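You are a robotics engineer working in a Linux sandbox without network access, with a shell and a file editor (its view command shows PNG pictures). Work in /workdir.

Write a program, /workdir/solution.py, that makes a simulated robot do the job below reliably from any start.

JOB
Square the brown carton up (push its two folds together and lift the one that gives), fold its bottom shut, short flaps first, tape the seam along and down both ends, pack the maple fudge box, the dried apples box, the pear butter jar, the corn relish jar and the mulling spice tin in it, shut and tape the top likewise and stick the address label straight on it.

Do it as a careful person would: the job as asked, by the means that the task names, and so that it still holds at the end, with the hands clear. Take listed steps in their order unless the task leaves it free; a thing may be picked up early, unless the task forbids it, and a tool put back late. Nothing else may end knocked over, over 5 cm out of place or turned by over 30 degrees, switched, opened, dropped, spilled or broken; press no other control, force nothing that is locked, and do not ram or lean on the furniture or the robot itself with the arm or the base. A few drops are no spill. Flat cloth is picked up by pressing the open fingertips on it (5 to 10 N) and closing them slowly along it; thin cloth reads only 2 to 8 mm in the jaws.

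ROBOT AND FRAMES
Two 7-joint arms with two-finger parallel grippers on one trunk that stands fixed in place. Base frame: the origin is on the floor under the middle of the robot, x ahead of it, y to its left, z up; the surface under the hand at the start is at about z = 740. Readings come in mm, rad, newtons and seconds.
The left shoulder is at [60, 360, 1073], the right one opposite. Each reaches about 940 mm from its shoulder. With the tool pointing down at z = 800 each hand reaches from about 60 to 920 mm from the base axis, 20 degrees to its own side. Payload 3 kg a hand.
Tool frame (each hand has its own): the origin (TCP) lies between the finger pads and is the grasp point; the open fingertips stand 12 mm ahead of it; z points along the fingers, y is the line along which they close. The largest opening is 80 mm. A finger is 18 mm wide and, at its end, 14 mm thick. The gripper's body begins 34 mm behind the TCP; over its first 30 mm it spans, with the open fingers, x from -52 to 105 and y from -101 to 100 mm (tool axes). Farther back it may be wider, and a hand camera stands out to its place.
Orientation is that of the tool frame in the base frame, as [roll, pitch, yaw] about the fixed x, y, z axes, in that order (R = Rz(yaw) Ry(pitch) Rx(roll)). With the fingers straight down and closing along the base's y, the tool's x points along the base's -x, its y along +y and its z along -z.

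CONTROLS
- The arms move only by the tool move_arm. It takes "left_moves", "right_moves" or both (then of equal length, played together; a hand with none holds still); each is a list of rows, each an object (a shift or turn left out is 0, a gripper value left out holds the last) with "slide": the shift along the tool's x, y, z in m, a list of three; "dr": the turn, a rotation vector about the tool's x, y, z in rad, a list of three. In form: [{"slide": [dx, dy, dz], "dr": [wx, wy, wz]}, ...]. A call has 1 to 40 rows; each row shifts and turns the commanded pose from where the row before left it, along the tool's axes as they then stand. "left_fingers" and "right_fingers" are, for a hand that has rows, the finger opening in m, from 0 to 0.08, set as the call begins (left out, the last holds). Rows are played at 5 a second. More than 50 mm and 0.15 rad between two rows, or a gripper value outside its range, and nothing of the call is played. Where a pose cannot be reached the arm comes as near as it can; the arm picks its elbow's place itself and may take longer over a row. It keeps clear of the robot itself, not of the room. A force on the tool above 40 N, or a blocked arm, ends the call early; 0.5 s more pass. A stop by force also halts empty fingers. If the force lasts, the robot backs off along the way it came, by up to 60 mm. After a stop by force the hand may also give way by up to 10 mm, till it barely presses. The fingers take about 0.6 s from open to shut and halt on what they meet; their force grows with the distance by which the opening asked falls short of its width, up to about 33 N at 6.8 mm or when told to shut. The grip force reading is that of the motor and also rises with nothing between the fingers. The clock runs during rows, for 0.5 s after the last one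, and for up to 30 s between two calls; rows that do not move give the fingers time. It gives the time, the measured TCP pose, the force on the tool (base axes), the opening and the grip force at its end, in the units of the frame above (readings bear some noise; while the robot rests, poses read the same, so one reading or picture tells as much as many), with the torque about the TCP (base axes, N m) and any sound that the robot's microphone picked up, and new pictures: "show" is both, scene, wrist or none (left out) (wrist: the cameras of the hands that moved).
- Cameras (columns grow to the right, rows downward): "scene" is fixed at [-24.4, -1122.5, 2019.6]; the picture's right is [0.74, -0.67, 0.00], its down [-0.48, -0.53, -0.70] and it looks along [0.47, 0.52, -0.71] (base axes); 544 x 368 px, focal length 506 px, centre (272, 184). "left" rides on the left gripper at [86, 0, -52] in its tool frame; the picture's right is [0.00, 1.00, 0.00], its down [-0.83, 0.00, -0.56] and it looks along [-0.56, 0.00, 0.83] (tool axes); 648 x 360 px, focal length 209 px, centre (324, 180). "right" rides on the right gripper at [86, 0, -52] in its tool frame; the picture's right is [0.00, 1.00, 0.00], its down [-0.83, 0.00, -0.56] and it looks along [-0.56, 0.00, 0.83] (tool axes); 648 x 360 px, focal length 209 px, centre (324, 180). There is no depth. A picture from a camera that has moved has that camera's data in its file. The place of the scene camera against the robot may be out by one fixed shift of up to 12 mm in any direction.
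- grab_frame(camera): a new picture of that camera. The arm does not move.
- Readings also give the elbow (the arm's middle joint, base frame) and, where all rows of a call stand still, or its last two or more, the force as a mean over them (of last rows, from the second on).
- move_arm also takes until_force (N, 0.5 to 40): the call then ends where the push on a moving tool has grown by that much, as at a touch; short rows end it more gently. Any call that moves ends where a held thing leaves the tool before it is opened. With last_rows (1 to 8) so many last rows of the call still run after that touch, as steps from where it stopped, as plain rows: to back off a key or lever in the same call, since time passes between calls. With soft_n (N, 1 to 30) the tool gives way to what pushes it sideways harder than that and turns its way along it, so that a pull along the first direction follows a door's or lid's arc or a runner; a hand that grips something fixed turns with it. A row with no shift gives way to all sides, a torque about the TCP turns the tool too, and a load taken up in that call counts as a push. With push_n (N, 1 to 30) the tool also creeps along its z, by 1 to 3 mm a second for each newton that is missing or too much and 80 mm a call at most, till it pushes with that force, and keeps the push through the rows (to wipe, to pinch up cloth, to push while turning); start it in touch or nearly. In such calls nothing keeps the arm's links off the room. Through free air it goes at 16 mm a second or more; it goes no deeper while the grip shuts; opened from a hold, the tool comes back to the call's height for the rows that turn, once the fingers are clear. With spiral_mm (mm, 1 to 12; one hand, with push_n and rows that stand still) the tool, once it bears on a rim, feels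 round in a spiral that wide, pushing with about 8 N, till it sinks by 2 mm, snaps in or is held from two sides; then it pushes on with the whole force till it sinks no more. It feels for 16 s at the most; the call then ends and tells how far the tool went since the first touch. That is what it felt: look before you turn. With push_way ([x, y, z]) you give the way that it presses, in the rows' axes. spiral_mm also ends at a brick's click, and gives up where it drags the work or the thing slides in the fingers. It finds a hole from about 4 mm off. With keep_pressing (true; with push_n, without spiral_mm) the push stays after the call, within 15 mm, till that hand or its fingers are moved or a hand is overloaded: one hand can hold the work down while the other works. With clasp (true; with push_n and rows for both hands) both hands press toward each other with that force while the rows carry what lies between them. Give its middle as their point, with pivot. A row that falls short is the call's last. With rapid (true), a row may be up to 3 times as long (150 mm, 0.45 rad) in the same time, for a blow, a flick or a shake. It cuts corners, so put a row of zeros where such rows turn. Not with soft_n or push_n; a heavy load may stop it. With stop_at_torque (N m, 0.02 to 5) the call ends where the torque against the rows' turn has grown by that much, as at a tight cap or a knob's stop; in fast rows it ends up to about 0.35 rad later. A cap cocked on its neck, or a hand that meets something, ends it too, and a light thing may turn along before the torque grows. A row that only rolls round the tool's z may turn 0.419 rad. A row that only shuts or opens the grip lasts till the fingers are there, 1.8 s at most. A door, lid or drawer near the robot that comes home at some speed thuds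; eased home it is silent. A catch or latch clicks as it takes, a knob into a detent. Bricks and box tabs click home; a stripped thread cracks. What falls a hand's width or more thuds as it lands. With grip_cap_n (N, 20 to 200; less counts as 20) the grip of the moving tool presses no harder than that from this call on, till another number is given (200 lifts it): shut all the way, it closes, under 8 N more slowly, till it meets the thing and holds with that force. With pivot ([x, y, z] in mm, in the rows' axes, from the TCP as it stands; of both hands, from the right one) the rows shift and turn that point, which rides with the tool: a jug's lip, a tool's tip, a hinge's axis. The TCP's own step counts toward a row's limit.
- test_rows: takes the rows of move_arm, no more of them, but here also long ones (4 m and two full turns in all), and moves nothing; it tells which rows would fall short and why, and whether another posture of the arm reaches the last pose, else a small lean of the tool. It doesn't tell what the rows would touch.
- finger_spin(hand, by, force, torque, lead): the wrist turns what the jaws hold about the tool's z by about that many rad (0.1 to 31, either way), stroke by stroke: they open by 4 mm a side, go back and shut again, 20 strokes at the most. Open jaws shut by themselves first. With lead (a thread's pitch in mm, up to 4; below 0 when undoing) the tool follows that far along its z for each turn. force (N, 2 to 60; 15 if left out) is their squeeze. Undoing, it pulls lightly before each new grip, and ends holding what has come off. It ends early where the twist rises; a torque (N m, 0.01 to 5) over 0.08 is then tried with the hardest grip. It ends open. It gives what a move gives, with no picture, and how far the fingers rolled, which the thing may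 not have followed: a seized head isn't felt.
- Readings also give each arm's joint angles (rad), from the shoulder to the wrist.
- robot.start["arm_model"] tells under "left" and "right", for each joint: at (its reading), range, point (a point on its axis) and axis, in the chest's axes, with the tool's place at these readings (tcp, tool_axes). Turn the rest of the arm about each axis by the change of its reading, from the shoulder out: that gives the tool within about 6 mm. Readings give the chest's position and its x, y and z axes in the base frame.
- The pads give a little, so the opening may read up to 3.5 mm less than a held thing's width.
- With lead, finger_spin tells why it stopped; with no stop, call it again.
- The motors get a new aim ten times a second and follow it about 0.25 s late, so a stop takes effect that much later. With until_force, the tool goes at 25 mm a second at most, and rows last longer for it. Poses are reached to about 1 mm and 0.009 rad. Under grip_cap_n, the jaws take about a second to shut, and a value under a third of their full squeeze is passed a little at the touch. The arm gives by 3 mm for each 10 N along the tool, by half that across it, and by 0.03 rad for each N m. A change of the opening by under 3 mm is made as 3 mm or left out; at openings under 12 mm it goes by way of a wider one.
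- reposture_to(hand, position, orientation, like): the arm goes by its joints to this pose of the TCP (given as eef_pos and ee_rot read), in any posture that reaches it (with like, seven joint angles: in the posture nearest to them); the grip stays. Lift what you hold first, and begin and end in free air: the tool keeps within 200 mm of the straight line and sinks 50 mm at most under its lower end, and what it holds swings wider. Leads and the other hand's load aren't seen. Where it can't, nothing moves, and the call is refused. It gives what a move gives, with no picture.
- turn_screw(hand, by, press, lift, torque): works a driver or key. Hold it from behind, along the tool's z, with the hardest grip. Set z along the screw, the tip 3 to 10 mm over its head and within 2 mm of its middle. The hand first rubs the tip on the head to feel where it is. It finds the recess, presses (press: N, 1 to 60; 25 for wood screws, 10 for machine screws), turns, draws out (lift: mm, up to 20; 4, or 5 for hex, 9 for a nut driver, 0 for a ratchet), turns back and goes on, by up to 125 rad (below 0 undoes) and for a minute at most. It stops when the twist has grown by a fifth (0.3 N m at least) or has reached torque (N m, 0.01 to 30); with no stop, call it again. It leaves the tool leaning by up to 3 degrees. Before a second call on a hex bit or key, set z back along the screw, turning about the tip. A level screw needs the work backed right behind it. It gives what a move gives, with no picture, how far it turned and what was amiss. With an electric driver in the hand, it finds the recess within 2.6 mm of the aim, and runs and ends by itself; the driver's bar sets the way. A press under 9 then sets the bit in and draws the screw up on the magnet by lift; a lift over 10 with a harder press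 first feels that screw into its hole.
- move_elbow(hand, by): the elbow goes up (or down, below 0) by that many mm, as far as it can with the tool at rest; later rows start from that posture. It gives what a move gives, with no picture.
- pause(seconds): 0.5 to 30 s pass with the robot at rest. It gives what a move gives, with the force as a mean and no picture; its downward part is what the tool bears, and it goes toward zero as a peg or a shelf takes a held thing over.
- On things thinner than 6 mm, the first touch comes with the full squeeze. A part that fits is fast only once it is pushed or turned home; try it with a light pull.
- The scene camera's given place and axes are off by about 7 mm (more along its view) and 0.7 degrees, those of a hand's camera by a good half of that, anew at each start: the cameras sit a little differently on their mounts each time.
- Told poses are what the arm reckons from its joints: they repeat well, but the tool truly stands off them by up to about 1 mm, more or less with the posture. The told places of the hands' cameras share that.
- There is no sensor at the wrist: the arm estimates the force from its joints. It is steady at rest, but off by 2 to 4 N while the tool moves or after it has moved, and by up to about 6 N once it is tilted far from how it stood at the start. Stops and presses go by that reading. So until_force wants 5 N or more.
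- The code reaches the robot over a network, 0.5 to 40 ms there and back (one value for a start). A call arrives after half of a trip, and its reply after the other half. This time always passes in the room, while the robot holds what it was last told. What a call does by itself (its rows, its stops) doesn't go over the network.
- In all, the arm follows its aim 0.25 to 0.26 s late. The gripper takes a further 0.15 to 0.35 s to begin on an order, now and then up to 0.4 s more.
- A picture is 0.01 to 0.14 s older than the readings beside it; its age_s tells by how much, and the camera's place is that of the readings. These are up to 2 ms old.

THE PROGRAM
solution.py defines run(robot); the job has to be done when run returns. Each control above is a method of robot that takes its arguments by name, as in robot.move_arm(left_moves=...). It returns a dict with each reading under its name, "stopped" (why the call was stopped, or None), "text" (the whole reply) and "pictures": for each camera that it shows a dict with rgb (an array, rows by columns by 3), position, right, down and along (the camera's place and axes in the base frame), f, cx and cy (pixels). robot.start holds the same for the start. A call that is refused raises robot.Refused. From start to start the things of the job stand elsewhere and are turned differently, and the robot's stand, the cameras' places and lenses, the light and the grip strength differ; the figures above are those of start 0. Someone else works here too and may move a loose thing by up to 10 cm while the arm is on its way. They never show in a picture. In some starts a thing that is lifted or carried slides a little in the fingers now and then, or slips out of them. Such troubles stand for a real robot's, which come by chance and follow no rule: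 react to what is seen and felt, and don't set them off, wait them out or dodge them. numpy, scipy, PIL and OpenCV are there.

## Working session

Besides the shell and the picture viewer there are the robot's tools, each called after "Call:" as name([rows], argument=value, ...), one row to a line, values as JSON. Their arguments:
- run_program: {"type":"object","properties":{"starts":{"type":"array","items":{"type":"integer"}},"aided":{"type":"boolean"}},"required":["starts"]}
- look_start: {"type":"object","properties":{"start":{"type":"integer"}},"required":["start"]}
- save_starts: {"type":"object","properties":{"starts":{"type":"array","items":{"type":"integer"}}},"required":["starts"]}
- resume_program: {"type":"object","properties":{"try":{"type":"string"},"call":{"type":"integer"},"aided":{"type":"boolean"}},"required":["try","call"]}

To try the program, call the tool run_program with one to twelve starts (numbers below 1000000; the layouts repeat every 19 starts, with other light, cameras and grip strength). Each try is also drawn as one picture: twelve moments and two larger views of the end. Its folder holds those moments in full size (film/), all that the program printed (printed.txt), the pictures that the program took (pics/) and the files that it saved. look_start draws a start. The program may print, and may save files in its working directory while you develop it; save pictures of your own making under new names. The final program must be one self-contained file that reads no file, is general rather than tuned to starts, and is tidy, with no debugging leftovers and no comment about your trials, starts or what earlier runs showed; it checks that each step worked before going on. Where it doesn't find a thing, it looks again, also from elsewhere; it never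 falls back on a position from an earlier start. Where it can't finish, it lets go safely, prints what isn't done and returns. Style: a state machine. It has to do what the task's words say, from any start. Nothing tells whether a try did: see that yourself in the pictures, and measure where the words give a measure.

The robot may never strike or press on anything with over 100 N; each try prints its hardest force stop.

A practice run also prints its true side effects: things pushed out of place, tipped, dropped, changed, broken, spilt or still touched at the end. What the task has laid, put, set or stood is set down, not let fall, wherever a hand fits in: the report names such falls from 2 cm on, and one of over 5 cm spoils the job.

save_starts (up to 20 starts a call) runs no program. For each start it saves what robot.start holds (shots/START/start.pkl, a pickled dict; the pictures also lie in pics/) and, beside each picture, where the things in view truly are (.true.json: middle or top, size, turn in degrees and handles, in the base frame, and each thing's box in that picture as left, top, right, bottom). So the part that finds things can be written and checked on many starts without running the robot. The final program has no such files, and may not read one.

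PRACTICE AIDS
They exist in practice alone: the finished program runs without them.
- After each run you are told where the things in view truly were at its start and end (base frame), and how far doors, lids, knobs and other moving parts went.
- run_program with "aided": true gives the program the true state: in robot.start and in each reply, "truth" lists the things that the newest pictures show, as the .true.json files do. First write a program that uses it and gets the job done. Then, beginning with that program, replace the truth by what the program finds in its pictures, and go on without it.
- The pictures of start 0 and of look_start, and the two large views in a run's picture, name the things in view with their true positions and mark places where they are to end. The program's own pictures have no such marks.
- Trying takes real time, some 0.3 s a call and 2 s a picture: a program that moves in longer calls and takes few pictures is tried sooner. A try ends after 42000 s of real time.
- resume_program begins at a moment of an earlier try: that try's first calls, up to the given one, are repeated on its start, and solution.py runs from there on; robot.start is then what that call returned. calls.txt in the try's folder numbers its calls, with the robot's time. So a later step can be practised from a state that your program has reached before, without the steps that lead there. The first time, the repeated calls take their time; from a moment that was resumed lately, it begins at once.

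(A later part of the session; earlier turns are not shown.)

```bash
cd /workdir && cat src/60_skills.py
```

```text
# ---------------------------------------------------------------- skills

# Where the two hands look at the table from: x, y, z, yaw and tilt.
STATIONS = [((620, 150, 1010, 0, 0), (620, -380, 1010, 0, 0)),
            ((700, 130, 960, -80, -20), (700, -480, 960, -80, -20)),
            ((620, -20, 960, 60, 5), (700, -450, 960, 80, 5)),
            ((600, 270, 940, -25, 0), (670, -600, 950, 0, 0)),
            ((640, 140, 930, -10, 10), (700, -230, 950, 25, 10))]
# Where the gun is turned between lying and hanging, and how it is taken to be towed.
GUN_READY = level(600, -560, TABLE + 35, -10)
GUN_TOWS = [Pose((x, 0, 29.5), down(yaw, pitch))
            for x, yaw, pitch in ((20, 0, 0), (-30, 0, 25), (0, 180, 0), (0, 180, 25))]
# How hard the roller presses (N), and how far it gives (mm a newton) in the line of the gun and across it.
ROLLER_PUSH, END_GIVE, SIDE_GIVE = 8.5, 0.32, 0.8
USUAL_DEPTH = ROLLER_PUSH * END_GIVE
# How far the tape goes down the far end, and the roller's x when it touches an end.
LEG, ROLLER_OUT = 52.0, HALF_LONG + BOARD + ROLLER_RADIUS
# How far the roller sags for each mm by which the twisting gun pries the jaws open.
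TWIST_SAG = 9.5


def other_hand(hand):
    return RIGHT if hand == LEFT else LEFT


def within(a, b, mm, degrees):
    distance, angle = a.gap(b)
    return distance <= mm and angle <= degrees


def require(condition, otherwise):
    if not condition:
        raise Trouble(otherwise)


class Skills:
    """What the robot knows of the table, and the moves that the steps of the job share."""

    def __init__(self, robot):
        self.body = Body(robot)
        self.eyes = Eyes(self.body)
        self.layout = self.carton = None
        self.opened = 2.0
        self.held = {}
        self.gun_grip, self.gun_stowed = None, True
        self.hanging_joints = REST_JOINTS
        self.idle = np.zeros(3)

    @property
    def free_height(self):
        """A height of the TCP at which a hand passes over everything."""
        return TABLE + (self.carton.top + FLAP + 45 if self.carton else 140 + 1.3 * self.opened)

    def travel(self, poses, **options):
        self.body.travel(poses, self.free_height, **options)

    def stand_by(self, *hands):
        away = {hand: REST[hand] for hand in hands if not within(self.body.aim[hand], REST[hand], 15, 10)}
        if away:
            self.travel(away, fingers=dict.fromkeys(away, 80))
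        for hand in away:
            self.body.rest(hand)

    def visit(self, station):
        """Takes both hands to a station and gives their shots."""
        poses = {hand: Pose((x, y, max(z, self.free_height)), down(yaw, tilt))
                 for hand, (x, y, z, yaw, tilt) in zip(HANDS, station)}
        self.travel(poses, fingers=dict.fromkeys(HANDS, 80))
        return [self.eyes.shoot(hand) for hand in HANDS]

    # ---- after a mishap

    def let_go(self, hands=(RIGHT, LEFT)):
        """Puts back what these hands still hold and takes them clear of everything."""
        body = self.body
        body.settle(*hands)
        for hand, (good, _) in list(self.held.items()):
            if not self.holds(hand):
                del self.held[hand]
                self.note_fall(good, body.pose(hand).raised(TABLE).p)
        if self.gun_grip and body.width(RIGHT) < 15:
            self.layout.gun, self.gun_grip = level(*self.held_gun.at(100, 0, 0)[:2], TABLE, 0), None
        for hand in hands:
            if hand in self.held:
                self.put_back(hand)
            elif hand == RIGHT and self.gun_grip:
                self.return_gun()
            elif body.width(hand) < 8:
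                body.grip(hand, 25)
            clear = body.aim[hand].ahead(-30)
            with contextlib.suppress(Trouble):
                body.go(hand, clear, clear.raised(max(clear.p[2], self.free_height + 60)), step=20)
            body.rest(hand)

    def note_fall(self, good, point):
        """A good that has slipped out lies in the carton, or any way up near a point."""
        good.frame, good.fallen = level(*point, good.frame.yaw), True
        if self.carton and self.carton.lower == SHUT:
            x, y, _ = self.carton.frame.inv() @ point
            good.packed = abs(x) < HALF_LONG and abs(y) < HALF_WIDE - 10

    def look_round(self, stations):
        """Finds the carton and the goods anew."""
        views = [self.eyes.develop(shot) for station in stations for shot in self.visit(station)]
        if self.carton:
            self.see_carton(views)
            self.watch(dict.fromkeys(range(4), (-110, 93 if self.carton.taped else 70)))
        else:
            self.see_lying(views, np.arange(2, 100, 8), 110)
        for view in views:
            view.cover(self.carton_room())
        for good in self.layout.goods:
            if not good.packed and (good.fallen or not self.see_good(good, views, 20)):
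                good.fallen = True
                require(self.see_good(good, views, 500), "the %s is not in sight" % good.name)

    # ---- the goods

    def carton_room(self):
        return self.carton.solids(self.carton.frame) if self.carton else flat_solids(self.layout.flat)

    def see_good(self, good, views, reach):
        """Finds a good near where it last stood; tells whether it did."""
        area, taken = self.layout.around(good.frame, reach), self.layout.obstacles(but=good)
        shapes = [good.upright] + (good.upright.toppled() if good.fallen else [])
        _, frame, shape = max(((*find_good(views, shape, area, taken), shape) for shape in shapes),
                              key=lambda result: result[0])
        if frame:
            turned = 0 if shape.kind == "drum" else wrap(frame.yaw - good.frame.yaw, 180)
            good.shape, good.frame = shape, level(*frame.p, good.frame.yaw + turned)
        return frame is not None

    def come_over(self, hand, good, pose, opening):
        """Hovers over a good; gives the pose corrected for where it is, or None if it was moved."""
        planned, shape = good.frame, good.shape
        self.travel({hand: pose.raised(pose.p[2] + 50)}, fingers={hand: opening})
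        require(self.see_good(good, self.eyes.look(hand), 110), "the %s is not where it was" % good.name)
        stayed = good.shape == shape and within(good.frame, planned, 7, 7)
        return good.frame @ planned.inv() @ pose if stayed else None

    def take(self, hand, good, grasp):
        """Closes a hand on a good; tells whether it did."""
        pose = self.come_over(hand, good, grasp_pose(good, good.frame, grasp), good.shape.width + SPARE_OPENING)
        if pose is None:
            return False
        require(self.body.go(hand, pose.moved(EZ * 50), pose, step=10, until_force=12),
                "the fingers met something over the %s" % good.name)
        width = self.body.grip(hand, 0, grip_cap_n=20)
        if not -12 < width - good.shape.width < 4:
            self.body.grip(hand, good.shape.width + SPARE_OPENING)
            raise Trouble("the %s is not in the jaws" % good.name)
        self.held[hand] = good, pose
        return True

    def holds(self, hand):
        good, _ = self.held[hand]
        return self.body.width(hand) > good.shape.width - 12

    def load(self, hand):
        """The solids of the good that a hand carries."""
        good, taken_at = self.held[hand]
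        return good.solids(self.body.pose(hand) @ taken_at.inv() @ good.frame)

    def release(self, hand, spare):
        good, _ = self.held[hand]
        require(self.holds(hand), "the %s has slipped out" % good.name)
        self.body.grip(hand, good.shape.width + spare, grip_cap_n=200)
        del self.held[hand]

    def set_down(self, hand, pose):
        """Lowers the held good from above a pose till it stands, lets go and rises."""
        self.body.go(hand, pose.moved(EZ * 20), step=15)
        self.body.go(hand, pose.moved(-EZ * 2), step=3, until_force=7)
        self.release(hand, SPARE_OPENING)
        self.body.shift(hand, EZ * 65, step=15)

    def put_back(self, hand):
        _, taken_at = self.held[hand]
        self.travel({hand: taken_at.moved(EZ * 30)}, step=25)
        self.set_down(hand, taken_at)

    def carry_low(self, hand, goals, lifts):
        """Lifts the held good and takes it over the first goal that it gets to at one of these lifts."""
        (good, _), start = self.held[hand], self.body.aim[hand]
        ways = (self.layout.low_way(hand, good, start, goal, lift, self.carton_room())
                for lift in lifts for goal in goals)
        way = next(filter(None, ways), [])
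        self.body.shift(hand, EZ * 25, step=8)
        if way:
            self.body.go(hand, *way, step=25)
        return bool(way)

    def park(self, good, hand, grasp, spot):
        if self.take(hand, good, grasp):
            goal = grasp_pose(good, spot, grasp._replace(yaw=spot.yaw, roll=0))
            if not self.carry_low(hand, [goal], (25, 62, 90)):
                self.travel({hand: goal.moved(EZ * 60)}, step=25)
            self.set_down(hand, goal)
            good.frame = spot
            require(self.see_good(good, self.eyes.look(hand), 50), "the %s is not where it was put" % good.name)

    def draw_out(self, good, hand, pose, shift):
        pose = self.come_over(hand, good, pose, 0)
        if pose:
            self.body.go(hand, pose.moved(EZ * 35), pose.moved(EZ * 4), step=10, until_force=12)
            self.body.go(hand, pose.moved(-EZ * 3), pose.moved(shift - EZ * 3), step=4)
            self.body.shift(hand, EZ * 45, step=15)
            good.frame = good.frame.moved(shift / 2)
            require(self.see_good(good, self.eyes.look(hand), 80), "the %s is not where it was drawn" % good.name)

    def make_ready(self, goods):
        """Moves one of these goods toward a place from which it can be packed."""
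        for plan, move in ((self.layout.parking_move, self.park), (self.layout.sliding_move, self.draw_out)):
            for good in goods:
                how = plan(good, self.carton_room())
                if how:
                    self.stand_by(other_hand(how[0]))
                    return move(good, *how)
        raise Trouble("there is no way to move the %s" % goods[0].name)

    # ---- the carton

    def see_lying(self, views, angles, reach=30):
        """Finds the lying carton and how far it stands open; tells whether it has stayed where it was."""
        before = self.layout.flat
        frame, opened, score = find_lying_carton(views, before, angles, reach)
        require(score > 0.25, "the lying carton is not where it was")
        self.layout.flat, self.opened = frame, opened
        return within(frame, before, 8, 4)

    def see_carton(self, views, flaps=None, skews=(0,)):
        """Measures the standing carton; tells whether it has stayed where it was."""
        before, trial = self.carton.frame, copy.deepcopy(self.carton)
        require(trial.measure(views, 110, flaps or {}, skews) > 0.25, "the carton does not stand where it did")
        vars(self.carton).update(vars(trial))
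        return within(self.carton.frame, before, 8, 4)

    def watch_pose(self, hand):
        """A pose from which a hand looks down at the carton over one of its corners."""
        carton, side = self.carton, 1 if hand == RIGHT else -1
        height = max(carton.top + 130, self.free_height - TABLE)
        return Pose(carton.frame.at(-130 * side, 120 * side, height), down(carton.frame.yaw - 131 + 90 * side))

    def beside(self):
        """A pose from which the right hand looks at the carton and leaves the room over it free."""
        carton = self.carton
        return Pose(carton.frame.at(-30, 270, self.free_height - TABLE), down(carton.inward(RIGHT_SIDE), 15))

    def watch(self, flaps=None, skews=(0,)):
        """Measures the carton from two opposite corners, and gives the views."""
        self.travel({hand: self.watch_pose(hand) for hand in HANDS}, fingers=dict.fromkeys(HANDS, 80))
        views = self.eyes.look(*HANDS)
        self.see_carton(views, flaps, skews)
        return views

    def approach(self, hovers, fingers):
        """Brings hands to poses that go by the carton's place; tells whether it has stayed there."""
        self.travel(hovers, fingers=fingers)
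        return self.see_carton(self.eyes.look(*HANDS))

    def on_flap(self, side, angle, radius, tilt, along=0.0, edge=None):
        """The pose with the fingertips on the outer face of an upper flap, were it at this angle."""
        if edge is None:
            edge = np.interp(angle + tilt - 90, (-8, 8), (-9, 9))
        return tips_at(self.carton.on_flap(side, angle, radius, along), down(self.carton.inward(side), tilt), edge)

    def on_top(self, side, x, y, height, tilt=0.0):
        """The pose with the fingertips over the shut top, the hand leaning toward a side."""
        return tips_at(self.carton.over(x, y, height), down(self.carton.inward(side), tilt), edge=9 if tilt else 0)

    def pinch_flap(self, hand, *poses):
        require(self.body.go(hand, *poses, step=10, until_force=10), "the fingers met the flap's edge")
        require(2 < self.body.grip(hand, 0) < 6, "the flap is not in the jaws")

    def carry_by_flap(self, side, goal):
        """Pinches an upright flap with the right hand and takes the carton to a goal."""
        carton, body = self.carton, self.body

        def pinch(radius):
            angle = carton.upper[side]
            return Pose(carton.on_flap(side, angle, radius, face=0), down(carton.inward(side) + 90))

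        self.stand_by(LEFT)
        if self.approach({RIGHT: pinch(110)}, {RIGHT: 40}):
            self.pinch_flap(RIGHT, pinch(110), pinch(60))
            start = body.aim[RIGHT]
            end = goal @ carton.frame.inv() @ start
            body.go(RIGHT, start.moved(EZ * 3), end.moved(EZ * 3), end, step=10, swing=4)
            carton.frame = goal
            body.grip(RIGHT, 40)
            body.shift(RIGHT, EZ * 60, step=20)
            self.watch()

    def draw_along(self, hand, goal):
        """Draws the carton to a goal with a hand that presses on its top."""
        self.body.go(hand, goal @ self.carton.frame.inv() @ self.body.aim[hand], step=8, swing=3)
        self.carton.frame = goal

    def see_label(self, views):
        """Finds the label on its feeder; tells whether it has stayed where it was."""
        before = self.layout.label
        frame = find_label(views, self.layout.around(before @ Pose(EX * LABEL_LONG / 2), 110))
        require(frame, "the label is not on its feeder")
        self.layout.label = frame
        return within(frame, before, 8, 4)

    # ---- the tape gun

    @property
    def held_gun(self):
        return self.body.pose(RIGHT) @ self.gun_grip.inv()

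    def hand_reaches(self, pose):
        return self.body.reaches(RIGHT, pose) and self.body.reaches(RIGHT, pose.raised(835))

    def see_gun(self, views):
        """Finds the gun near where it last lay; tells whether it has stayed there."""
        before = self.layout.gun
        frame, score = fit(gun_solids(), before, views, 110, 15)
        if score < 0.5:
            frame = find_gun(views, self.layout.around(before, 300))
        require(frame, "the tape gun is not where it was")
        self.layout.gun, stayed = frame, within(frame, before, 8, 4)
        if self.gun_stowed and not stayed:
            self.layout.gun_home = frame
        return stayed

    def look_at_gun(self):
        """Looks at the gun from above, with the hand no farther out than it easily reaches."""
        shoulder = self.body.chain[RIGHT].points[1]
        way = (self.layout.gun.at(60, 0, 0) - shoulder) * (1, 1, 0)
        pose = Pose(shoulder + unit(way) * min(np.linalg.norm(way), 720), down(yaw_of(way), 10)).raised(930)
        self.body.travel({RIGHT: pose}, 835, fingers={RIGHT: 50})
        self.see_gun(self.eyes.look(RIGHT))

    def close_on_gun(self, grip, run_up=0.0):
        """Closes the right hand on the gun's handle; gives False if the gun was moved meanwhile."""
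        body = self.body
        body.travel({RIGHT: (self.layout.gun @ grip).raised(835)}, 835, fingers={RIGHT: 50})
        if not self.see_gun(self.eyes.look(RIGHT)):
            return False
        pose, self.gun_stowed = self.layout.gun @ grip, False
        first, last = (pose.moved(self.layout.gun.R[:, 0] * run_up * share) for share in (-1, 0.7))
        require(body.go(RIGHT, first.raised(835), first.moved(EZ * 8), step=10, until_force=12),
                "the fingers met the tape gun")
        body.settle(RIGHT)
        body.go(RIGHT, first.moved(EZ * 2), last.moved(EZ * 2), last.moved(-EZ), step=3, opening=32)
        require(abs(body.grip(RIGHT, 0, grip_cap_n=200) - 22) < 3, "the tape gun is not in the jaws")
        return True

    def lift_gun(self):
        """Tells whether the right hand has lifted the gun."""
        if not self.close_on_gun(GUN_GRIP, run_up=8):
            return False
        self.gun_grip = GUN_GRIP
        self.body.shift(RIGHT, EZ * 22, step=5)
        return True

    def open_from_gun(self):
        self.body.grip(RIGHT, 50)
        self.body.go(RIGHT, self.body.aim[RIGHT].raised(835), step=20)

    def tow_gun(self, goal):
        """Takes the gun's handle with the fingertips and slides it over the table toward a goal."""
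        start = self.layout.gun
        for share, grip in itertools.product((1, 0.5, 0.25), GUN_TOWS):
            end = start.toward(goal, share)
            if self.hand_reaches(start @ grip) and self.hand_reaches(end @ grip):
                if self.close_on_gun(grip):
                    self.body.go(RIGHT, end @ grip, step=8, swing=3)
                    self.layout.gun = end
                    self.open_from_gun()
                return
        raise Trouble("the tape gun lies out of reach")

    def gun_place(self):
        """The place nearest to the gun's own at which the hand can take it up or lay it down."""
        way = unit((self.body.chain[RIGHT].points[1] - self.layout.gun_home.p) * (1, 1, 0))
        places = (self.layout.gun_home.moved(way * mm) for mm in range(0, 400, 8))
        return next((place for place in places if self.hand_reaches((place @ GUN_GRIP).moved(-way * 6))),
                    GUN_READY.raised(TABLE))

    def see_gun_hanging(self, views):
        """Finds how the gun has settled in the jaws: how far it droops and how far it has slid."""
        def settled(droop, slide):
            return GUN_GRIP.swung(GUN_GRIP.at(0, 0, -6), EY, -droop).moved(-EX * slide)

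        def score(how, spread):
            return edge_score(gun_solids()[2:], self.body.pose(RIGHT) @ settled(*how).inv(), views, 4.0, (), spread)[0]

        best = vec(0, 0)
        for spread, steps in ((2, (range(-6, 18), range(-3, 25, 3))), (0, (np.arange(-1, 1.1, 0.25), range(-2, 3)))):
            best = max((best + step for step in itertools.product(*steps)), key=lambda how: score(how, spread))
        self.gun_grip = settled(*best)
        return best, score(best, 0)

    def swing_gun(self, goal):
        """Turns the gun between lying and hanging, low over the table."""
        poses = [self.body.aim[RIGHT].toward(goal, share) for share in np.linspace(0.1, 1, 10)]
        lows = [min(part.corners[:, 2].min() for part in gun_solids(pose @ self.gun_grip.inv())) for pose in poses]
        self.body.go(RIGHT, *(pose.moved(EZ * max(0, TABLE + 35 - low)) for pose, low in zip(poses, lows)),
                     step=24, swing=4)

    def gun_beside(self, gap):
        """The pose that has the gun hanging beside the carton, a gap away from its right wall."""
        return self.roller_pose(-50, -22, 0).moved(self.carton.frame.R[:, 1] * (HALF_WIDE + BOARD + ROLLER[2] + gap))

    def return_gun(self):
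        """Takes the gun off the carton and back the way it came, and lays it down."""
        body, place = self.body, self.gun_place()
        if self.held_gun.R[2, 2] < 0.9:
            x, y, _ = self.carton.frame.inv() @ self.held_gun @ ROLLER
            if y < 100:
                away = 35 if x > HALF_LONG + 8 else -15 if x < -HALF_LONG else 0
                with contextlib.suppress(Trouble):
                    body.shift(RIGHT, self.carton.frame.R[:, 0] * away + EZ * 12, step=6)
                body.go(RIGHT, self.roller_pose(x + away, 30, 0), self.gun_beside(65).moved(EZ * 52),
                        self.gun_beside(65), step=20, swing=4)
                if np.abs(body.joints(RIGHT) - self.hanging_joints).max() > 0.2:
                    body.rest(RIGHT, body.aim[RIGHT], self.hanging_joints)
            try:
                self.swing_gun(GUN_READY @ self.gun_grip)
            except Trouble:
                require(body.width(RIGHT) > 15, "the tape gun has slipped out")
                body.rest(RIGHT, (GUN_READY @ self.gun_grip).moved(EZ * 100))
        pose = place @ self.gun_grip
        body.go(RIGHT, body.aim[RIGHT].raised(pose.p[2] + 35), pose.moved(EZ * 20), step=15, swing=4)
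        body.settle(RIGHT)
        body.go(RIGHT, pose.moved(EZ * 10), pose, step=3, until_force=12)
        require(body.width(RIGHT) > 15, "the tape gun has slipped out")
        self.layout.gun, self.gun_grip = place, None
        self.open_from_gun()

    def roller_pose(self, x, height, lean):
        """The pose that has the gun's roller at a point along the seam, the gun leaning forward."""
        seam = self.carton.frame.R[:, 0]
        s, c = sin_cos(lean)
        R = axes(np.cross(EZ, seam), -EZ * c - seam * s)
        return Pose(self.carton.over(x, 0, height) - R @ ROLLER, R) @ self.gun_grip

    def roll(self, *points, step=4.0, swing=3.0):
        """Moves the roller through points (x, height, lean); the gun turns about it."""
        roller = Pose(self.gun_grip.inv() @ ROLLER)
        keys = [self.body.aim[RIGHT] @ roller] + [self.roller_pose(*point) @ roller for point in points]
        poses = [a.toward(b, share) @ roller.inv() for a, b in zip(keys, keys[1:])
                 for share in np.linspace(0, 1, 2 + int(a.gap(b)[1] / 7))[1:]]
        self.body.go(RIGHT, *poses, step=step, swing=swing)

    def roller_push(self, way):
        """How hard the roller presses one way, given as (along the seam, up)."""
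        return (self.carton.frame.R.T @ (self.idle - self.body.force(RIGHT)))[[0, 2]] @ way

    def bear_on(self, point, lean, way, give, push):
        """Advances the roller from free air to a surface, and gives how far along the way that is."""
        point, way = vec(*point), vec(*way)
        self.body.settle(RIGHT)
        self.idle = self.body.force(RIGHT)
        for _ in range(12):
            self.roll((*point, lean), step=3)
            if self.roller_push(way) > push:
                return (point @ way - give * self.roller_push(way)) * way.sum()
            point += way * 3
        raise Trouble("the roller does not meet the carton")

    def climb(self, lean, width):
        """Presses the tape on up the far end, step by step; tells whether it came off the roll to the last."""
        body, height = self.body, -LEG
        self.roll((-ROLLER_OUT - 2, height, lean), step=8)
        while True:
            self.roll((6 - ROLLER_OUT, height, lean))
            before = body.width(RIGHT)
            for depth in (9.5, 13):
                if self.roller_push((1, 0)) < 4.2 and body.width(RIGHT) < before + 0.35:
                    self.roll((depth - ROLLER_OUT, height - 1.5, lean), step=2)
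            left = TWIST_SAG * np.clip(body.width(RIGHT) - width, 0, 2) - height
            if left > 36:
                body.sounds.clear()
            if left < 5:
                return body.sounds["rip"] > 0 and not body.sounds["snap"]
            height += min(8, left - 2)

    def roll_pressing(self, keys, depth):
        """Rolls through keys (x, height, lean, facing), as much deeper as the push needs; gives that depth.

        At x and height the roller would just touch, and facing is the angle under the seam in which it presses.
        """
        width = self.body.width(RIGHT)
        for x, height, lean, facing in keys:
            s, c = sin_cos(facing)
            self.roll((x + c * depth, height - s * depth, lean), step=5)
            require(self.roller_push((s, c)) < 6.5 or self.body.width(RIGHT) < width + 1, "the roller is caught")
            depth += 0.8 * END_GIVE * (ROLLER_PUSH - self.roller_push((c, -s)))
        return depth
```

```bash
cd /workdir && cat src/40_things.py src/45_body.py
```

```text
# ---------------------------------------------------------------- the things of the job

# A colour is its tones against the wood, from shade to glare, and how far they may stray.
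YELLOW = [(-0.15, 0.07, -0.45), (0.15, 0.0, -0.38)], (0.22, 0.10, 0.13)
GREEN = [(-0.40, -0.68, -0.15), (0.0, -0.55, -0.15)], (0.35, 0.20, 0.20)
GOLD = [(-0.5, 0.0, -0.38), (-0.05, -0.06, -0.30), (0.32, -0.13, -0.14)], (0.22, 0.09, 0.10)
SILVER = [(-0.2, -0.19, 0.30), (0.2, -0.20, 0.33), (0.55, -0.21, 0.38)], (0.22, 0.10, 0.12)
WHITE = [(0.35, -0.19, 0.35)], (0.28, 0.10, 0.13)
MAROON = [(-1.25, 0.52, 0.30), (-0.85, 0.38, 0.32), (-0.5, 0.19, 0.36)], (0.28, 0.17, 0.13)
RED = [(-0.45, 0.85, 0.27)], (0.40, 0.28, 0.20)
TIMBER = [(0.0, 0.0, 0.0)], (0.60, 0.10, 0.13)

HALF_LONG, HALF_WIDE, BOARD, FLAP = 105.0, 75.0, 3.5, 75.0
LONG_HINGE, SHORT_HINGE = 55.6, 52.0
STRAIGHT, SHUT = (0, 0, 0, 0), (90, 90, 90, 90)
RIGHT_SIDE, FAR_END, LEFT_SIDE, NEAR_END = range(4)

LABEL_LONG, LABEL_WIDE, LABEL_HIGH = 114.0, 76.0, 75.0
ROLLER, ROLLER_RADIUS = vec(238, -33, 29.5), 10.0
# The tool's pose in the gun's frame. The handle and the roll bear on the palm, which steadies the gun.
GUN_GRIP = Pose((45.3, 0, 12.3), down(0, 3))


def gun_solids(frame=Pose()):
    """The tape gun on its side, in a frame under its handle: handle, hub, roll, roller."""
    return [block((-58, -10, 14), (68, 10, 46), frame), drum(129.5, 28, 38, 8, 56.5, frame),
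            drum(129.5, 28, 53, 8, 56, frame), drum(238, -33, 10, 3, 55, frame)]


def feeder_solids(frame=Pose()):
    """The label and its feeder, in a frame under the label's free end."""
    half = LABEL_WIDE / 2
    return [block((0, -half, LABEL_HIGH - 0.3), (LABEL_LONG, half, LABEL_HIGH), frame),
            block((23, -59, 0), (141, 59, LABEL_HIGH - 1), frame)]


class Shape(collections.namedtuple("Shape", "kind length width height colour")):
    """A box, a standing drum or a lying drum (a roll), in a frame on the table under its middle."""

    def bounds(self, frame=Pose()):
        if self.kind == "drum":
            return [drum(0, 0, self.width / 2, 0, self.height, frame)]
        half = vec(self.length, self.width, 0) / 2
        return [block(-half, half + (0, 0, self.height), frame)]

    def solids(self, frame=Pose()):
        if self.kind != "roll":
            return self.bounds(frame)
        axis = frame @ Pose(EZ * self.height / 2, turn(EX, 90))
        return [drum(0, 0, self.height / 2, -self.width / 2, self.width / 2, axis)]

    def toppled(self):
        """The other ways in which the thing may come to lie."""
        _, length, width, height, colour = self
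        if self.kind == "box":
            return [Shape("box", length, height, width, colour), Shape("box", width, height, length, colour)]
        return [Shape("roll", width, height, width, None), self._replace(colour=None)]


class Good:
    """One of the things to be packed."""

    def __init__(self, name, *shape):
        self.name = name
        self.upright = self.shape = Shape(*shape)
        self.frame = None
        self.packed = self.fallen = False

    def solids(self, frame=None):
        return self.shape.bounds(frame or self.frame)


def the_goods():
    return [Good("maple fudge box", "box", 85, 48, 36, YELLOW),
            Good("dried apples box", "box", 75, 50, 44, GREEN),
            Good("mulling spice tin", "drum", 54, 54, 40, MAROON),
            Good("corn relish jar", "drum", 48, 48, 47, SILVER),
            Good("pear butter jar", "drum", 48, 48, 47, GOLD)]


def carton_solids(frame, skew, upper, lower):
    """Four walls, four upper and four lower flaps, round the z of a frame in their middle.

    Sides come in the order +y, -x, -y, +x; a flap is straight at 0 and shut at 90 degrees.
    """
    a, b = EX * HALF_LONG, heading(skew) * HALF_WIDE
    walls, flaps = [], {1: [], -1: []}
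    for k, (middle, way) in enumerate(((b, -a), (-a, -b), (-b, a), (a, b))):
        half, hinge = np.linalg.norm(way), SHORT_HINGE if k % 2 else LONG_HINGE
        side = frame @ level(*middle, yaw_of(way))
        walls.append(block((-half, -BOARD, -hinge), (half, 0, hinge), side))
        for up, angle in ((1, upper[k]), (-1, lower[k])):
            fold = side @ Pose((0, -BOARD / 2, up * hinge), turn(EX, -up * angle))
            flaps[up].append(block((3 - half, -BOARD / 2, 0), (half - 3, BOARD / 2, up * FLAP), fold))
    return walls + flaps[1] + flaps[-1]


def lying_solids(opened):
    """The carton on its front wall, in a frame under that wall's middle, x toward the far fold."""
    middle = vec(0, 0, BOARD) + HALF_WIDE * turn(EY, -opened)[:, 0]
    return carton_solids(Pose(middle, np.column_stack([-EX, -EZ, -EY])), opened, STRAIGHT, STRAIGHT)


class Carton:
    """The standing carton; its frame is on the table under it, x along the seam toward the robot."""

    def __init__(self, frame, skew):
        self.frame, self.skew = frame, skew
        self.upper, self.lower = list(STRAIGHT), STRAIGHT
        self.taped = False

    @property
    def middle(self):
        return LONG_HINGE + (FLAP if self.lower == STRAIGHT else BOARD / 2)

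    @property
    def top(self):
        """The height of the shut long flaps over the table."""
        return self.middle + LONG_HINGE + BOARD / 2

    @property
    def upper_end(self):
        return "top" if self.lower == SHUT else "bottom"

    def solids(self, frame=Pose()):
        return carton_solids(frame @ Pose(EZ * self.middle), self.skew, self.upper, self.lower)

    def over(self, x, y, height=0.0):
        """A point given from the middle of the shut top."""
        return self.frame.at(x, y, self.top + height)

    def inward(self, side):
        """The yaw that points from a side to the middle."""
        return self.frame.yaw - 90 + 90 * side

    def on_flap(self, side, angle, radius, along=0.0, face=1):
        """A point on the outer (1) or inner (-1) face of an upper flap, were it at this angle."""
        s, c = sin_cos(angle)
        reach, hinge = (HALF_LONG, SHORT_HINGE) if side % 2 else (HALF_WIDE, LONG_HINGE)
        out = reach + BOARD / 2 - radius * s + face * BOARD / 2 * c
        up = self.middle + hinge + radius * c + face * BOARD / 2 * s
        return self.frame.at(along, 0, up) - heading(self.inward(side)) * out

    def squared(self, side):
        """The carton as it would stand if it were pushed square while one long side is held."""
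        square = copy.copy(self)
        shift = (heading(self.skew) - EY) * HALF_WIDE * (1 if side == RIGHT_SIDE else -1)
        square.frame, square.skew = self.frame @ Pose(shift), 90
        return square

    def flap_support(self, views, side, angle, spread):
        """How well an upper flap's edges would show at this angle."""
        trial = copy.copy(self)
        trial.upper = self.upper[:side] + [angle] + self.upper[side + 1:]
        others = trial.solids()
        flap = others.pop(4 + side)
        score, length = edge_score([flap], self.frame, views, 8.0, others, spread)
        return score * length / (length + 150)

    def measure(self, views, reach, flaps, skews):
        """Fits the place, the skew and the flaps {side: (low, high)}; gives the fit's score."""
        self.frame, _ = fit(self.solids(), self.frame, views, reach, 6 + reach / 5, 10.0)
        for spread, step in ((1, 3.0), (0, 1.0)):
            for side, (low, high) in flaps.items():
                if not spread:
                    low, high = self.upper[side] - 3, self.upper[side] + 3
                self.upper[side] = max(np.arange(low, high + 0.1, step),
                                       key=lambda angle: self.flap_support(views, side, angle, spread))
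            found = []
            for self.skew in self.skew + step * np.array(skews):
                found.append((*fit(self.solids(), self.frame, views, 0, 2, 10.0, keep=1), self.skew))
            self.frame, score, self.skew = max(found, key=lambda result: result[1])
        return score

    def tape_shown(self, views):
        """The shares of the seam and of the two ends below it that differ from the board beside them."""
        seam, depths = self.frame.R[:, 0], range(-12, -40, -3)
        runs = [(EZ, [(x, 0) for x in range(-95, 96, 10)])]
        runs += [(seam * end, [((HALF_LONG + BOARD) * end, depth) for depth in depths]) for end in (-1, 1)]
        shares = []
        for normal, line in runs:
            grid = np.array([[self.over(x, y, height) for x, height in line] for y in (-45, -10, 10, 45)])
            taped = np.zeros(len(line), bool)
            for view in views:
                if unit(view.frame.p - grid.mean((0, 1))) @ normal > 0.15:
                    contrast = np.tensordot(vec(-1, 1, 1, -1) / 2, view.read(view.tones(), grid), 1)
                    differs = np.linalg.norm(contrast * (0.25, 1, 0.5), axis=1) > 0.05
                    taped |= differs & view.read(view.free, grid).all(0)
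            shares.append(taped.mean())
        return shares

    def find_label(self, views):
        """The frame under the middle of a label on the top, in the carton's own, or None."""
        half = vec(LABEL_LONG, LABEL_WIDE, 0) / 2
        sheet = [block(EZ * (self.top - 0.3) - half, EZ * self.top + half)]
        x, y, _ = self.frame.p
        _, frame = find_shape(views, sheet, sheet, WHITE, (x - 70, x + 70, y - 70, y + 70),
                              self.frame.yaw + np.arange(-30, 31, 3.0))
        return frame and self.frame.inv() @ frame


# ---------------------------------------------------------------- finding them

def likeness(tones, colour):
    """How much tones look like a colour; the colour None stands for anything but wood."""
    if colour is None:
        return 1 - likeness(tones, TIMBER) ** 0.5
    samples, stray = map(np.float32, colour)
    return np.exp(-0.5 * np.min([(((tones - sample) / stray) ** 2).sum(-1) for sample in samples], 0))


def colour_map(views, colour, grid):
    """How much the points of a grid look like a colour, and in how many views they show."""
    sight = np.array([view.read(view.free, grid) > 0 for view in views])
    like = np.array([view.read(likeness(view.tones(), colour), grid) for view in views])
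    return (like * sight).sum(0) / np.maximum(sight.sum(0), 1), sight.sum(0)


def colour_places(views, faces, colour, area, yaws, taken=(), keep=3):
    """Where in an area (x0, x1, y0, y1) the tops of these solids match a colour: (match, frame)."""
    cell = 2.0
    reach = max(np.linalg.norm(face.corners[:, :2], axis=1).max() for face in faces) + 12
    rim = math.ceil(reach / cell)
    xs, ys = (np.arange(low - rim * cell, high + rim * cell, cell) for low, high in (area[:2], area[2:]))
    top = max(face.corners[:, 2].max() for face in faces)
    grid = table_grid(xs, ys, TABLE + top)
    like = colour_map(views, colour, grid)[0].astype(np.float32)
    for solid in taken:
        like[solid.distance(grid * (1, 1, 0) + (0, 0, solid.corners[:, 2].mean())) < 2] = 0
    local = table_grid(*[np.arange(-rim, rim + 1) * cell] * 2, 0)
    scores = []
    for yaw in yaws:
        spots = local @ turn(EZ, yaw)
        outside = np.min([(spots @ face.normals[:-2].T - face.offsets[:-2]).max(-1) for face in faces], 0)
        inner, band = outside < -1, (outside > 3) & (outside < 10)
        scores.append(cv2.filter2D(like, -1, inner / inner.sum() - 0.8 * band / band.sum()))
    best, which = np.max(scores, 0)[rim:-rim, rim:-rim], np.argmax(scores, 0)[rim:-rim, rim:-rim]
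    peaks = np.argwhere((best == ndimage.maximum_filter(best, 15)) & (best > 0.15))
    peaks = sorted(peaks, key=lambda p: -best[p[0], p[1]])[:keep]
    return [(best[i, j], level(xs[i + rim], ys[j + rim], TABLE, yaws[which[i, j]])) for i, j in peaks]


def find_shape(views, solids, faces, colour, area, yaws, taken=()):
    """A thing known by its shape and the colour of some top faces: (sureness, frame or None)."""
    found = [(0.9, None)]
    for match, frame in colour_places(views, faces, colour, area, yaws, taken):
        swing = yaws[1] - yaws[0] if len(yaws) > 1 else 0
        frame, score = fit(solids, frame, views, 3 if colour else 12, swing if colour else 45 * bool(swing), keep=1)
        if score > 0.38:
            found.append((match + score, frame))
    return max(found, key=lambda pair: pair[0])


def find_good(views, shape, area, taken=()):
    yaws = [0] if shape.kind == "drum" else np.arange(-90, 90, 7.5)
    return find_shape(views, shape.solids(), shape.bounds(), shape.colour, area, yaws, taken)


def find_gun(views, area):
    return find_shape(views, gun_solids(), gun_solids()[:2], RED, area, np.arange(-180, 180, 5.0))[1]


def find_label(views, area):
    """The frame under the label's free end, x along the label, or None."""
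    middle = Pose((LABEL_LONG / 2, 0, 0))
    sheet = [block((-LABEL_LONG / 2, -LABEL_WIDE / 2, 0), (LABEL_LONG / 2, LABEL_WIDE / 2, LABEL_HIGH))]
    found = [fit(feeder_solids(), frame @ level(0, 0, 0, half_turn) @ middle.inv(), views, 15, 8)
             for _, frame in colour_places(views, sheet, WHITE, area, np.arange(-90, 90, 6.0), keep=2)
             for half_turn in (0, 180)]
    frame, score = max(found, key=lambda pair: pair[1], default=(None, 0))
    return fit(feeder_solids()[:1], frame, views, 3, 2, keep=1)[0] if score > 0.5 else None


def find_flat_carton(views, area):
    """Looks for the two dark slots of the flat carton, then for its edges."""
    xs, ys = np.arange(area[0] - 140, area[1] + 140, 2.0), np.arange(area[2] - 140, area[3] + 140, 2.0)
    grid = table_grid(xs, ys, TABLE + 3 * BOARD)
    wood, sight = colour_map(views, TIMBER, grid)
    dark = np.max([view.read(-view.tones()[..., 0] * view.free, grid) for view in views], 0)
    lines = np.clip(cv2.morphologyEx(dark, cv2.MORPH_TOPHAT, np.ones((9, 9), np.uint8)), 0, 0.8)
    local = table_grid(*[np.arange(-70, 71) * 2.0] * 2, 0)
    places = []
    for yaw in np.arange(-180, 0, 2.0):
        x, y, _ = np.abs(np.moveaxis(local @ turn(EZ, yaw), 2, 0))
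        slots, board = (x < 3) & (y > 58) & (y < 128), (x < 100) & (y < 120) & (x > 12)
        score = cv2.filter2D(lines, -1, slots / slots.sum() - board / board.sum())
        score *= cv2.filter2D(wood.astype(np.float32), -1, board / board.sum())
        i, j = np.unravel_index(score[70:-70, 70:-70].argmax(), (len(xs) - 140, len(ys) - 140))
        places.append((score[i + 70, j + 70], level(xs[i + 70], ys[j + 70], TABLE, yaw)))
    slot = Pose((HALF_LONG - 2 * HALF_WIDE, 0, 0))
    found = [fit(lying_solids(2), frame @ level(0, 0, 0, half_turn) @ slot, views, 9, 2, 10, keep=2)
             for _, frame in sorted(places, key=lambda pair: -pair[0])[:2] for half_turn in (0, 180)]
    frame, score = max(found, key=lambda pair: pair[1])
    return frame if score > 0.3 else None


def find_lying_carton(views, frame, angles, reach):
    """The carton lying near a frame, opened by one of these angles: (frame, angle, score)."""
    found = [(*fit(lying_solids(angle), frame, views, reach, 3 + reach / 9, 10.0, keep=3), angle) for angle in angles]
    frame, _, angle = max(found, key=lambda result: result[1])
    found = [(*fit(lying_solids(angle + more), frame, views, 3, 1, 10.0, keep=1), angle + more)
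             for more in (-2, -1, 0, 1, 2)]
    frame, score, angle = max(found, key=lambda result: result[1])
    return frame, angle, score


def find_table_edges(views):
    """The x of the table's front edge and the y of its left edge."""
    xs, ys = np.arange(400, 960, 2.0), np.arange(-700, 700, 2.0)
    grid = table_grid(xs, ys, TABLE)
    bare = np.zeros(grid.shape[:2])
    for view in views:
        _, red, blue = np.moveaxis(view.read(view.tones(), grid), 2, 0)
        bare += np.where((red < -0.13) & (blue > 0.22), 1, -0.5) * (view.read(view.free, grid) > 0)
    off = np.sign(bare)
    front = np.cumsum(off[:, (ys > -500) & (ys < 250)].sum(1))
    left = np.cumsum(off[xs > xs[front.argmax()]].sum(0)[::-1])
    return xs[front.argmax()] + 1, ys[::-1][left.argmax()] - 1


# ---------------------------------------------------------------- the robot

REST = {LEFT: Pose((520, 330, 1060), down(0)), RIGHT: Pose((540, -480, 1060), down(0))}
REST_JOINTS = np.radians([0, 0, 0, 130, 0, 50, 0])
MIDDLE_YAW = {LEFT: -75.0, RIGHT: 50.0}
YAW_RANGE = 150.0


class Trouble(Exception):
    """A step did not work as planned."""


def rows_through(poses):
    """The rows that take a tool from the first of these poses through the others."""
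    steps = [a.inv() @ b for a, b in zip(poses, poses[1:])]
    return [{"slide": (step.p / 1000).tolist(), "dr": Rotation.from_matrix(step.R).as_rotvec().tolist()}
            for step in steps]


class Body:
    """The two arms, moved along poses given in the base frame."""

    def __init__(self, robot):
        self.robot = robot
        self.state = robot.start
        self.aim = {hand: self.pose(hand) for hand in HANDS}
        self.sounds = collections.Counter()
        chest = Pose(robot.start["chest position"])
        self.chain = {hand: Chain(robot.start["arm_model"][hand], chest) for hand in HANDS}

    def pose(self, hand):
        R = Rotation.from_euler("xyz", self.state[hand + "_ee_rot"]).as_matrix()
        return Pose(self.state[hand + "_eef_pos"], R)

    def force(self, hand):
        return np.array(self.state[hand + "_contact_force"])

    def width(self, hand):
        return self.state[hand + "_width"]

    def joints(self, hand):
        return np.array(self.state[hand + "_joint angles"])

    def reaches(self, hand, pose, spare=0.0):
        """Whether a hand reaches a pose with so many mm to spare."""
        if abs(wrap(look_yaw(pose) - MIDDLE_YAW[hand])) > YAW_RANGE:
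            return False
        chain = self.chain[hand]
        return chain.solve(pose.moved(unit(pose.p - chain.points[1]) * spare), REST_JOINTS) is not None

    def can_go(self, hand, *poses):
        """Asks the robot whether a hand could go through these poses from where it is."""
        answer = self.robot.test_rows(**{hand + "_moves": rows_through([self.aim[hand], *poses])})
        return "fall short" not in answer["text"]

    def solids(self, hand):
        """The gripper, then the wrist and the forearm."""
        tool = self.pose(hand)
        points = self.chain[hand].forward(self.joints(hand))[1]
        forearm = points[3] - points[5]
        return hand_solids(self.width(hand), tool) + [
            drum(0, 0, 55, -270, -100, tool),
            drum(0, 0, 70, -70, np.linalg.norm(forearm), Pose(points[5], axes(forearm, EZ)))]

    def settle(self, *hands):
        """In free air, takes the measured poses as the commanded ones."""
        for hand in hands:
            self.aim[hand] = self.pose(hand)

    def play(self, tracks, fingers=None, **options):
        """Plays one pose a row for each hand; gives False if a touch that was asked for ended it."""
        count = len(next(iter(tracks.values())))
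        for first in range(0, count, 40):
            call = dict(options)
            for hand, poses in tracks.items():
                stretch = poses[first:first + 40]
                call[hand + "_moves"] = rows_through([self.aim[hand], *stretch])
                self.aim[hand] = stretch[-1]
                if fingers and hand in fingers and first == 0:
                    call[hand + "_fingers"] = fingers[hand] / 1000
            self.state = self.robot.move_arm(**call)
            for line in re.findall("^heard.*", self.state["text"], re.MULTILINE):
                self.sounds.update(re.findall("[a-z]+", line))
            short = "short by" in self.state["text"]
            if short or self.state["stopped"]:
                self.settle(*tracks)
                if short or "until_force" not in options:
                    raise Trouble("a move was cut short: %s" % (self.state["stopped"] or "out of reach"))
                return False
        return True

    def follow(self, paths, step=40.0, swing=8.0, **options):
        """Moves hands through equally many waypoints, by step mm and swing degrees a row at most."""
        tracks = {hand: [] for hand in paths}
        last = {hand: self.aim[hand] for hand in paths}
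        for waypoints in zip(*paths.values()):
            gaps = [last[hand].gap(pose) for hand, pose in zip(paths, waypoints)]
            rows = max(1, *(math.ceil(max(mm / step, deg / swing) - 1e-6) for mm, deg in gaps))
            for hand, pose in zip(paths, waypoints):
                tracks[hand] += [last[hand].toward(pose, (i + 1) / rows) for i in range(rows)]
                last[hand] = pose
        return self.play(tracks, **options)

    def together(self, keys, **options):
        """Moves both hands through a list of {hand: pose}."""
        return self.follow({hand: [key[hand] for key in keys] for hand in HANDS}, **options)

    def go(self, hand, *poses, opening=None, **options):
        fingers = None if opening is None else {hand: opening}
        return self.follow({hand: poses}, fingers=fingers, **options)

    def shift(self, hand, by, **options):
        return self.go(hand, self.aim[hand].moved(by), **options)

    def travel(self, poses, height, **options):
        """Takes one or both hands up to a height, over, and slowly down to these poses."""
        rows = max(1, *(math.ceil((height - pose.p[2]) / 13) for pose in poses.values()))
        paths = {}
        for hand, pose in poses.items():
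            first, last = (end.raised(max(end.p[2], height)) for end in (self.aim[hand], pose))
            paths[hand] = [first, halfway(hand, first, last)] + [last.toward(pose, i / rows) for i in range(rows + 1)]
        self.follow(paths, **options)
        self.settle(*poses)

    def rest(self, hand, pose=None, like=REST_JOINTS):
        """Goes by the joints, through free air, to a pose in the usual posture or in one like another."""
        pose = pose or REST[hand]
        solved = self.chain[hand].solve(pose, like)
        self.state = self.robot.reposture_to(
            hand=hand, position=pose.p.tolist(), like=(like if solved is None else solved).tolist(),
            orientation=Rotation.from_matrix(pose.R).as_euler("xyz").tolist())
        self.settle(hand)

    def wait(self, seconds):
        self.state = self.robot.pause(seconds=seconds)

    def grip(self, hand, opening, **options):
        """Sets the opening with the hand at rest, and gives the width that results."""
        self.play({hand: [self.aim[hand]] * 3}, {hand: opening}, **options)
        return self.width(hand)


def look_yaw(pose):
    """The yaw that a hand faces, as down() takes it."""
    return yaw_of(pose.R[:, 1]) - 90


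def halfway(hand, first, last):
    """The pose between two others, the wrist turning the way it can."""
    a, b = (wrap(look_yaw(end) - MIDDLE_YAW[hand]) for end in (first, last))
    return first.swung(first.p, EZ, (b - a) / 2).toward(last.swung(last.p, EZ, (a - b) / 2), 0.5)


class Eyes:
    """The hands' cameras, corrected for their mounts and their colour casts."""

    def __init__(self, body):
        self.body = body
        self.mount = {hand: Pose() for hand in HANDS}
        self.gain = {hand: np.ones(3) for hand in HANDS}

    def shoot(self, hand):
        picture = self.body.robot.grab_frame(camera=hand)["pictures"][hand]
        other = RIGHT if hand == LEFT else LEFT
        return hand, picture, self.body.solids(hand)[:8] + self.body.solids(other)

    def develop(self, shot):
        hand, picture, robot_parts = shot
        view = View(picture, self.mount[hand], self.gain[hand])
        view.cover(robot_parts)
        return view

    def look(self, *hands, hidden=()):
        views = [self.develop(self.shoot(hand)) for hand in hands]
        for view in views:
            view.cover(hidden)
        return views

    def calibrate(self, shots, tools):
        """Takes shots of the table, each with its tool pose and opening; tells whether it worked."""
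        views = [self.develop(shot) for shot in shots]
        mounts = find_mounts([(shot[0], view, *tool) for shot, view, tool in zip(shots, views, tools)])
        if mounts is None:
            return False
        grid = table_grid(np.arange(600, 900, 6), np.arange(-600, 280, 6), TABLE)
        for hand in HANDS:
            wood = np.vstack([view.read(view.rgb, grid)[view.read(view.free, grid) > 0]
                              for shot, view in zip(shots, views) if shot[0] == hand])
            self.mount[hand] = self.mount[hand] @ mounts[hand]
            self.gain[hand] = self.gain[hand] * WOOD / np.median(wood, 0)
        return True
```

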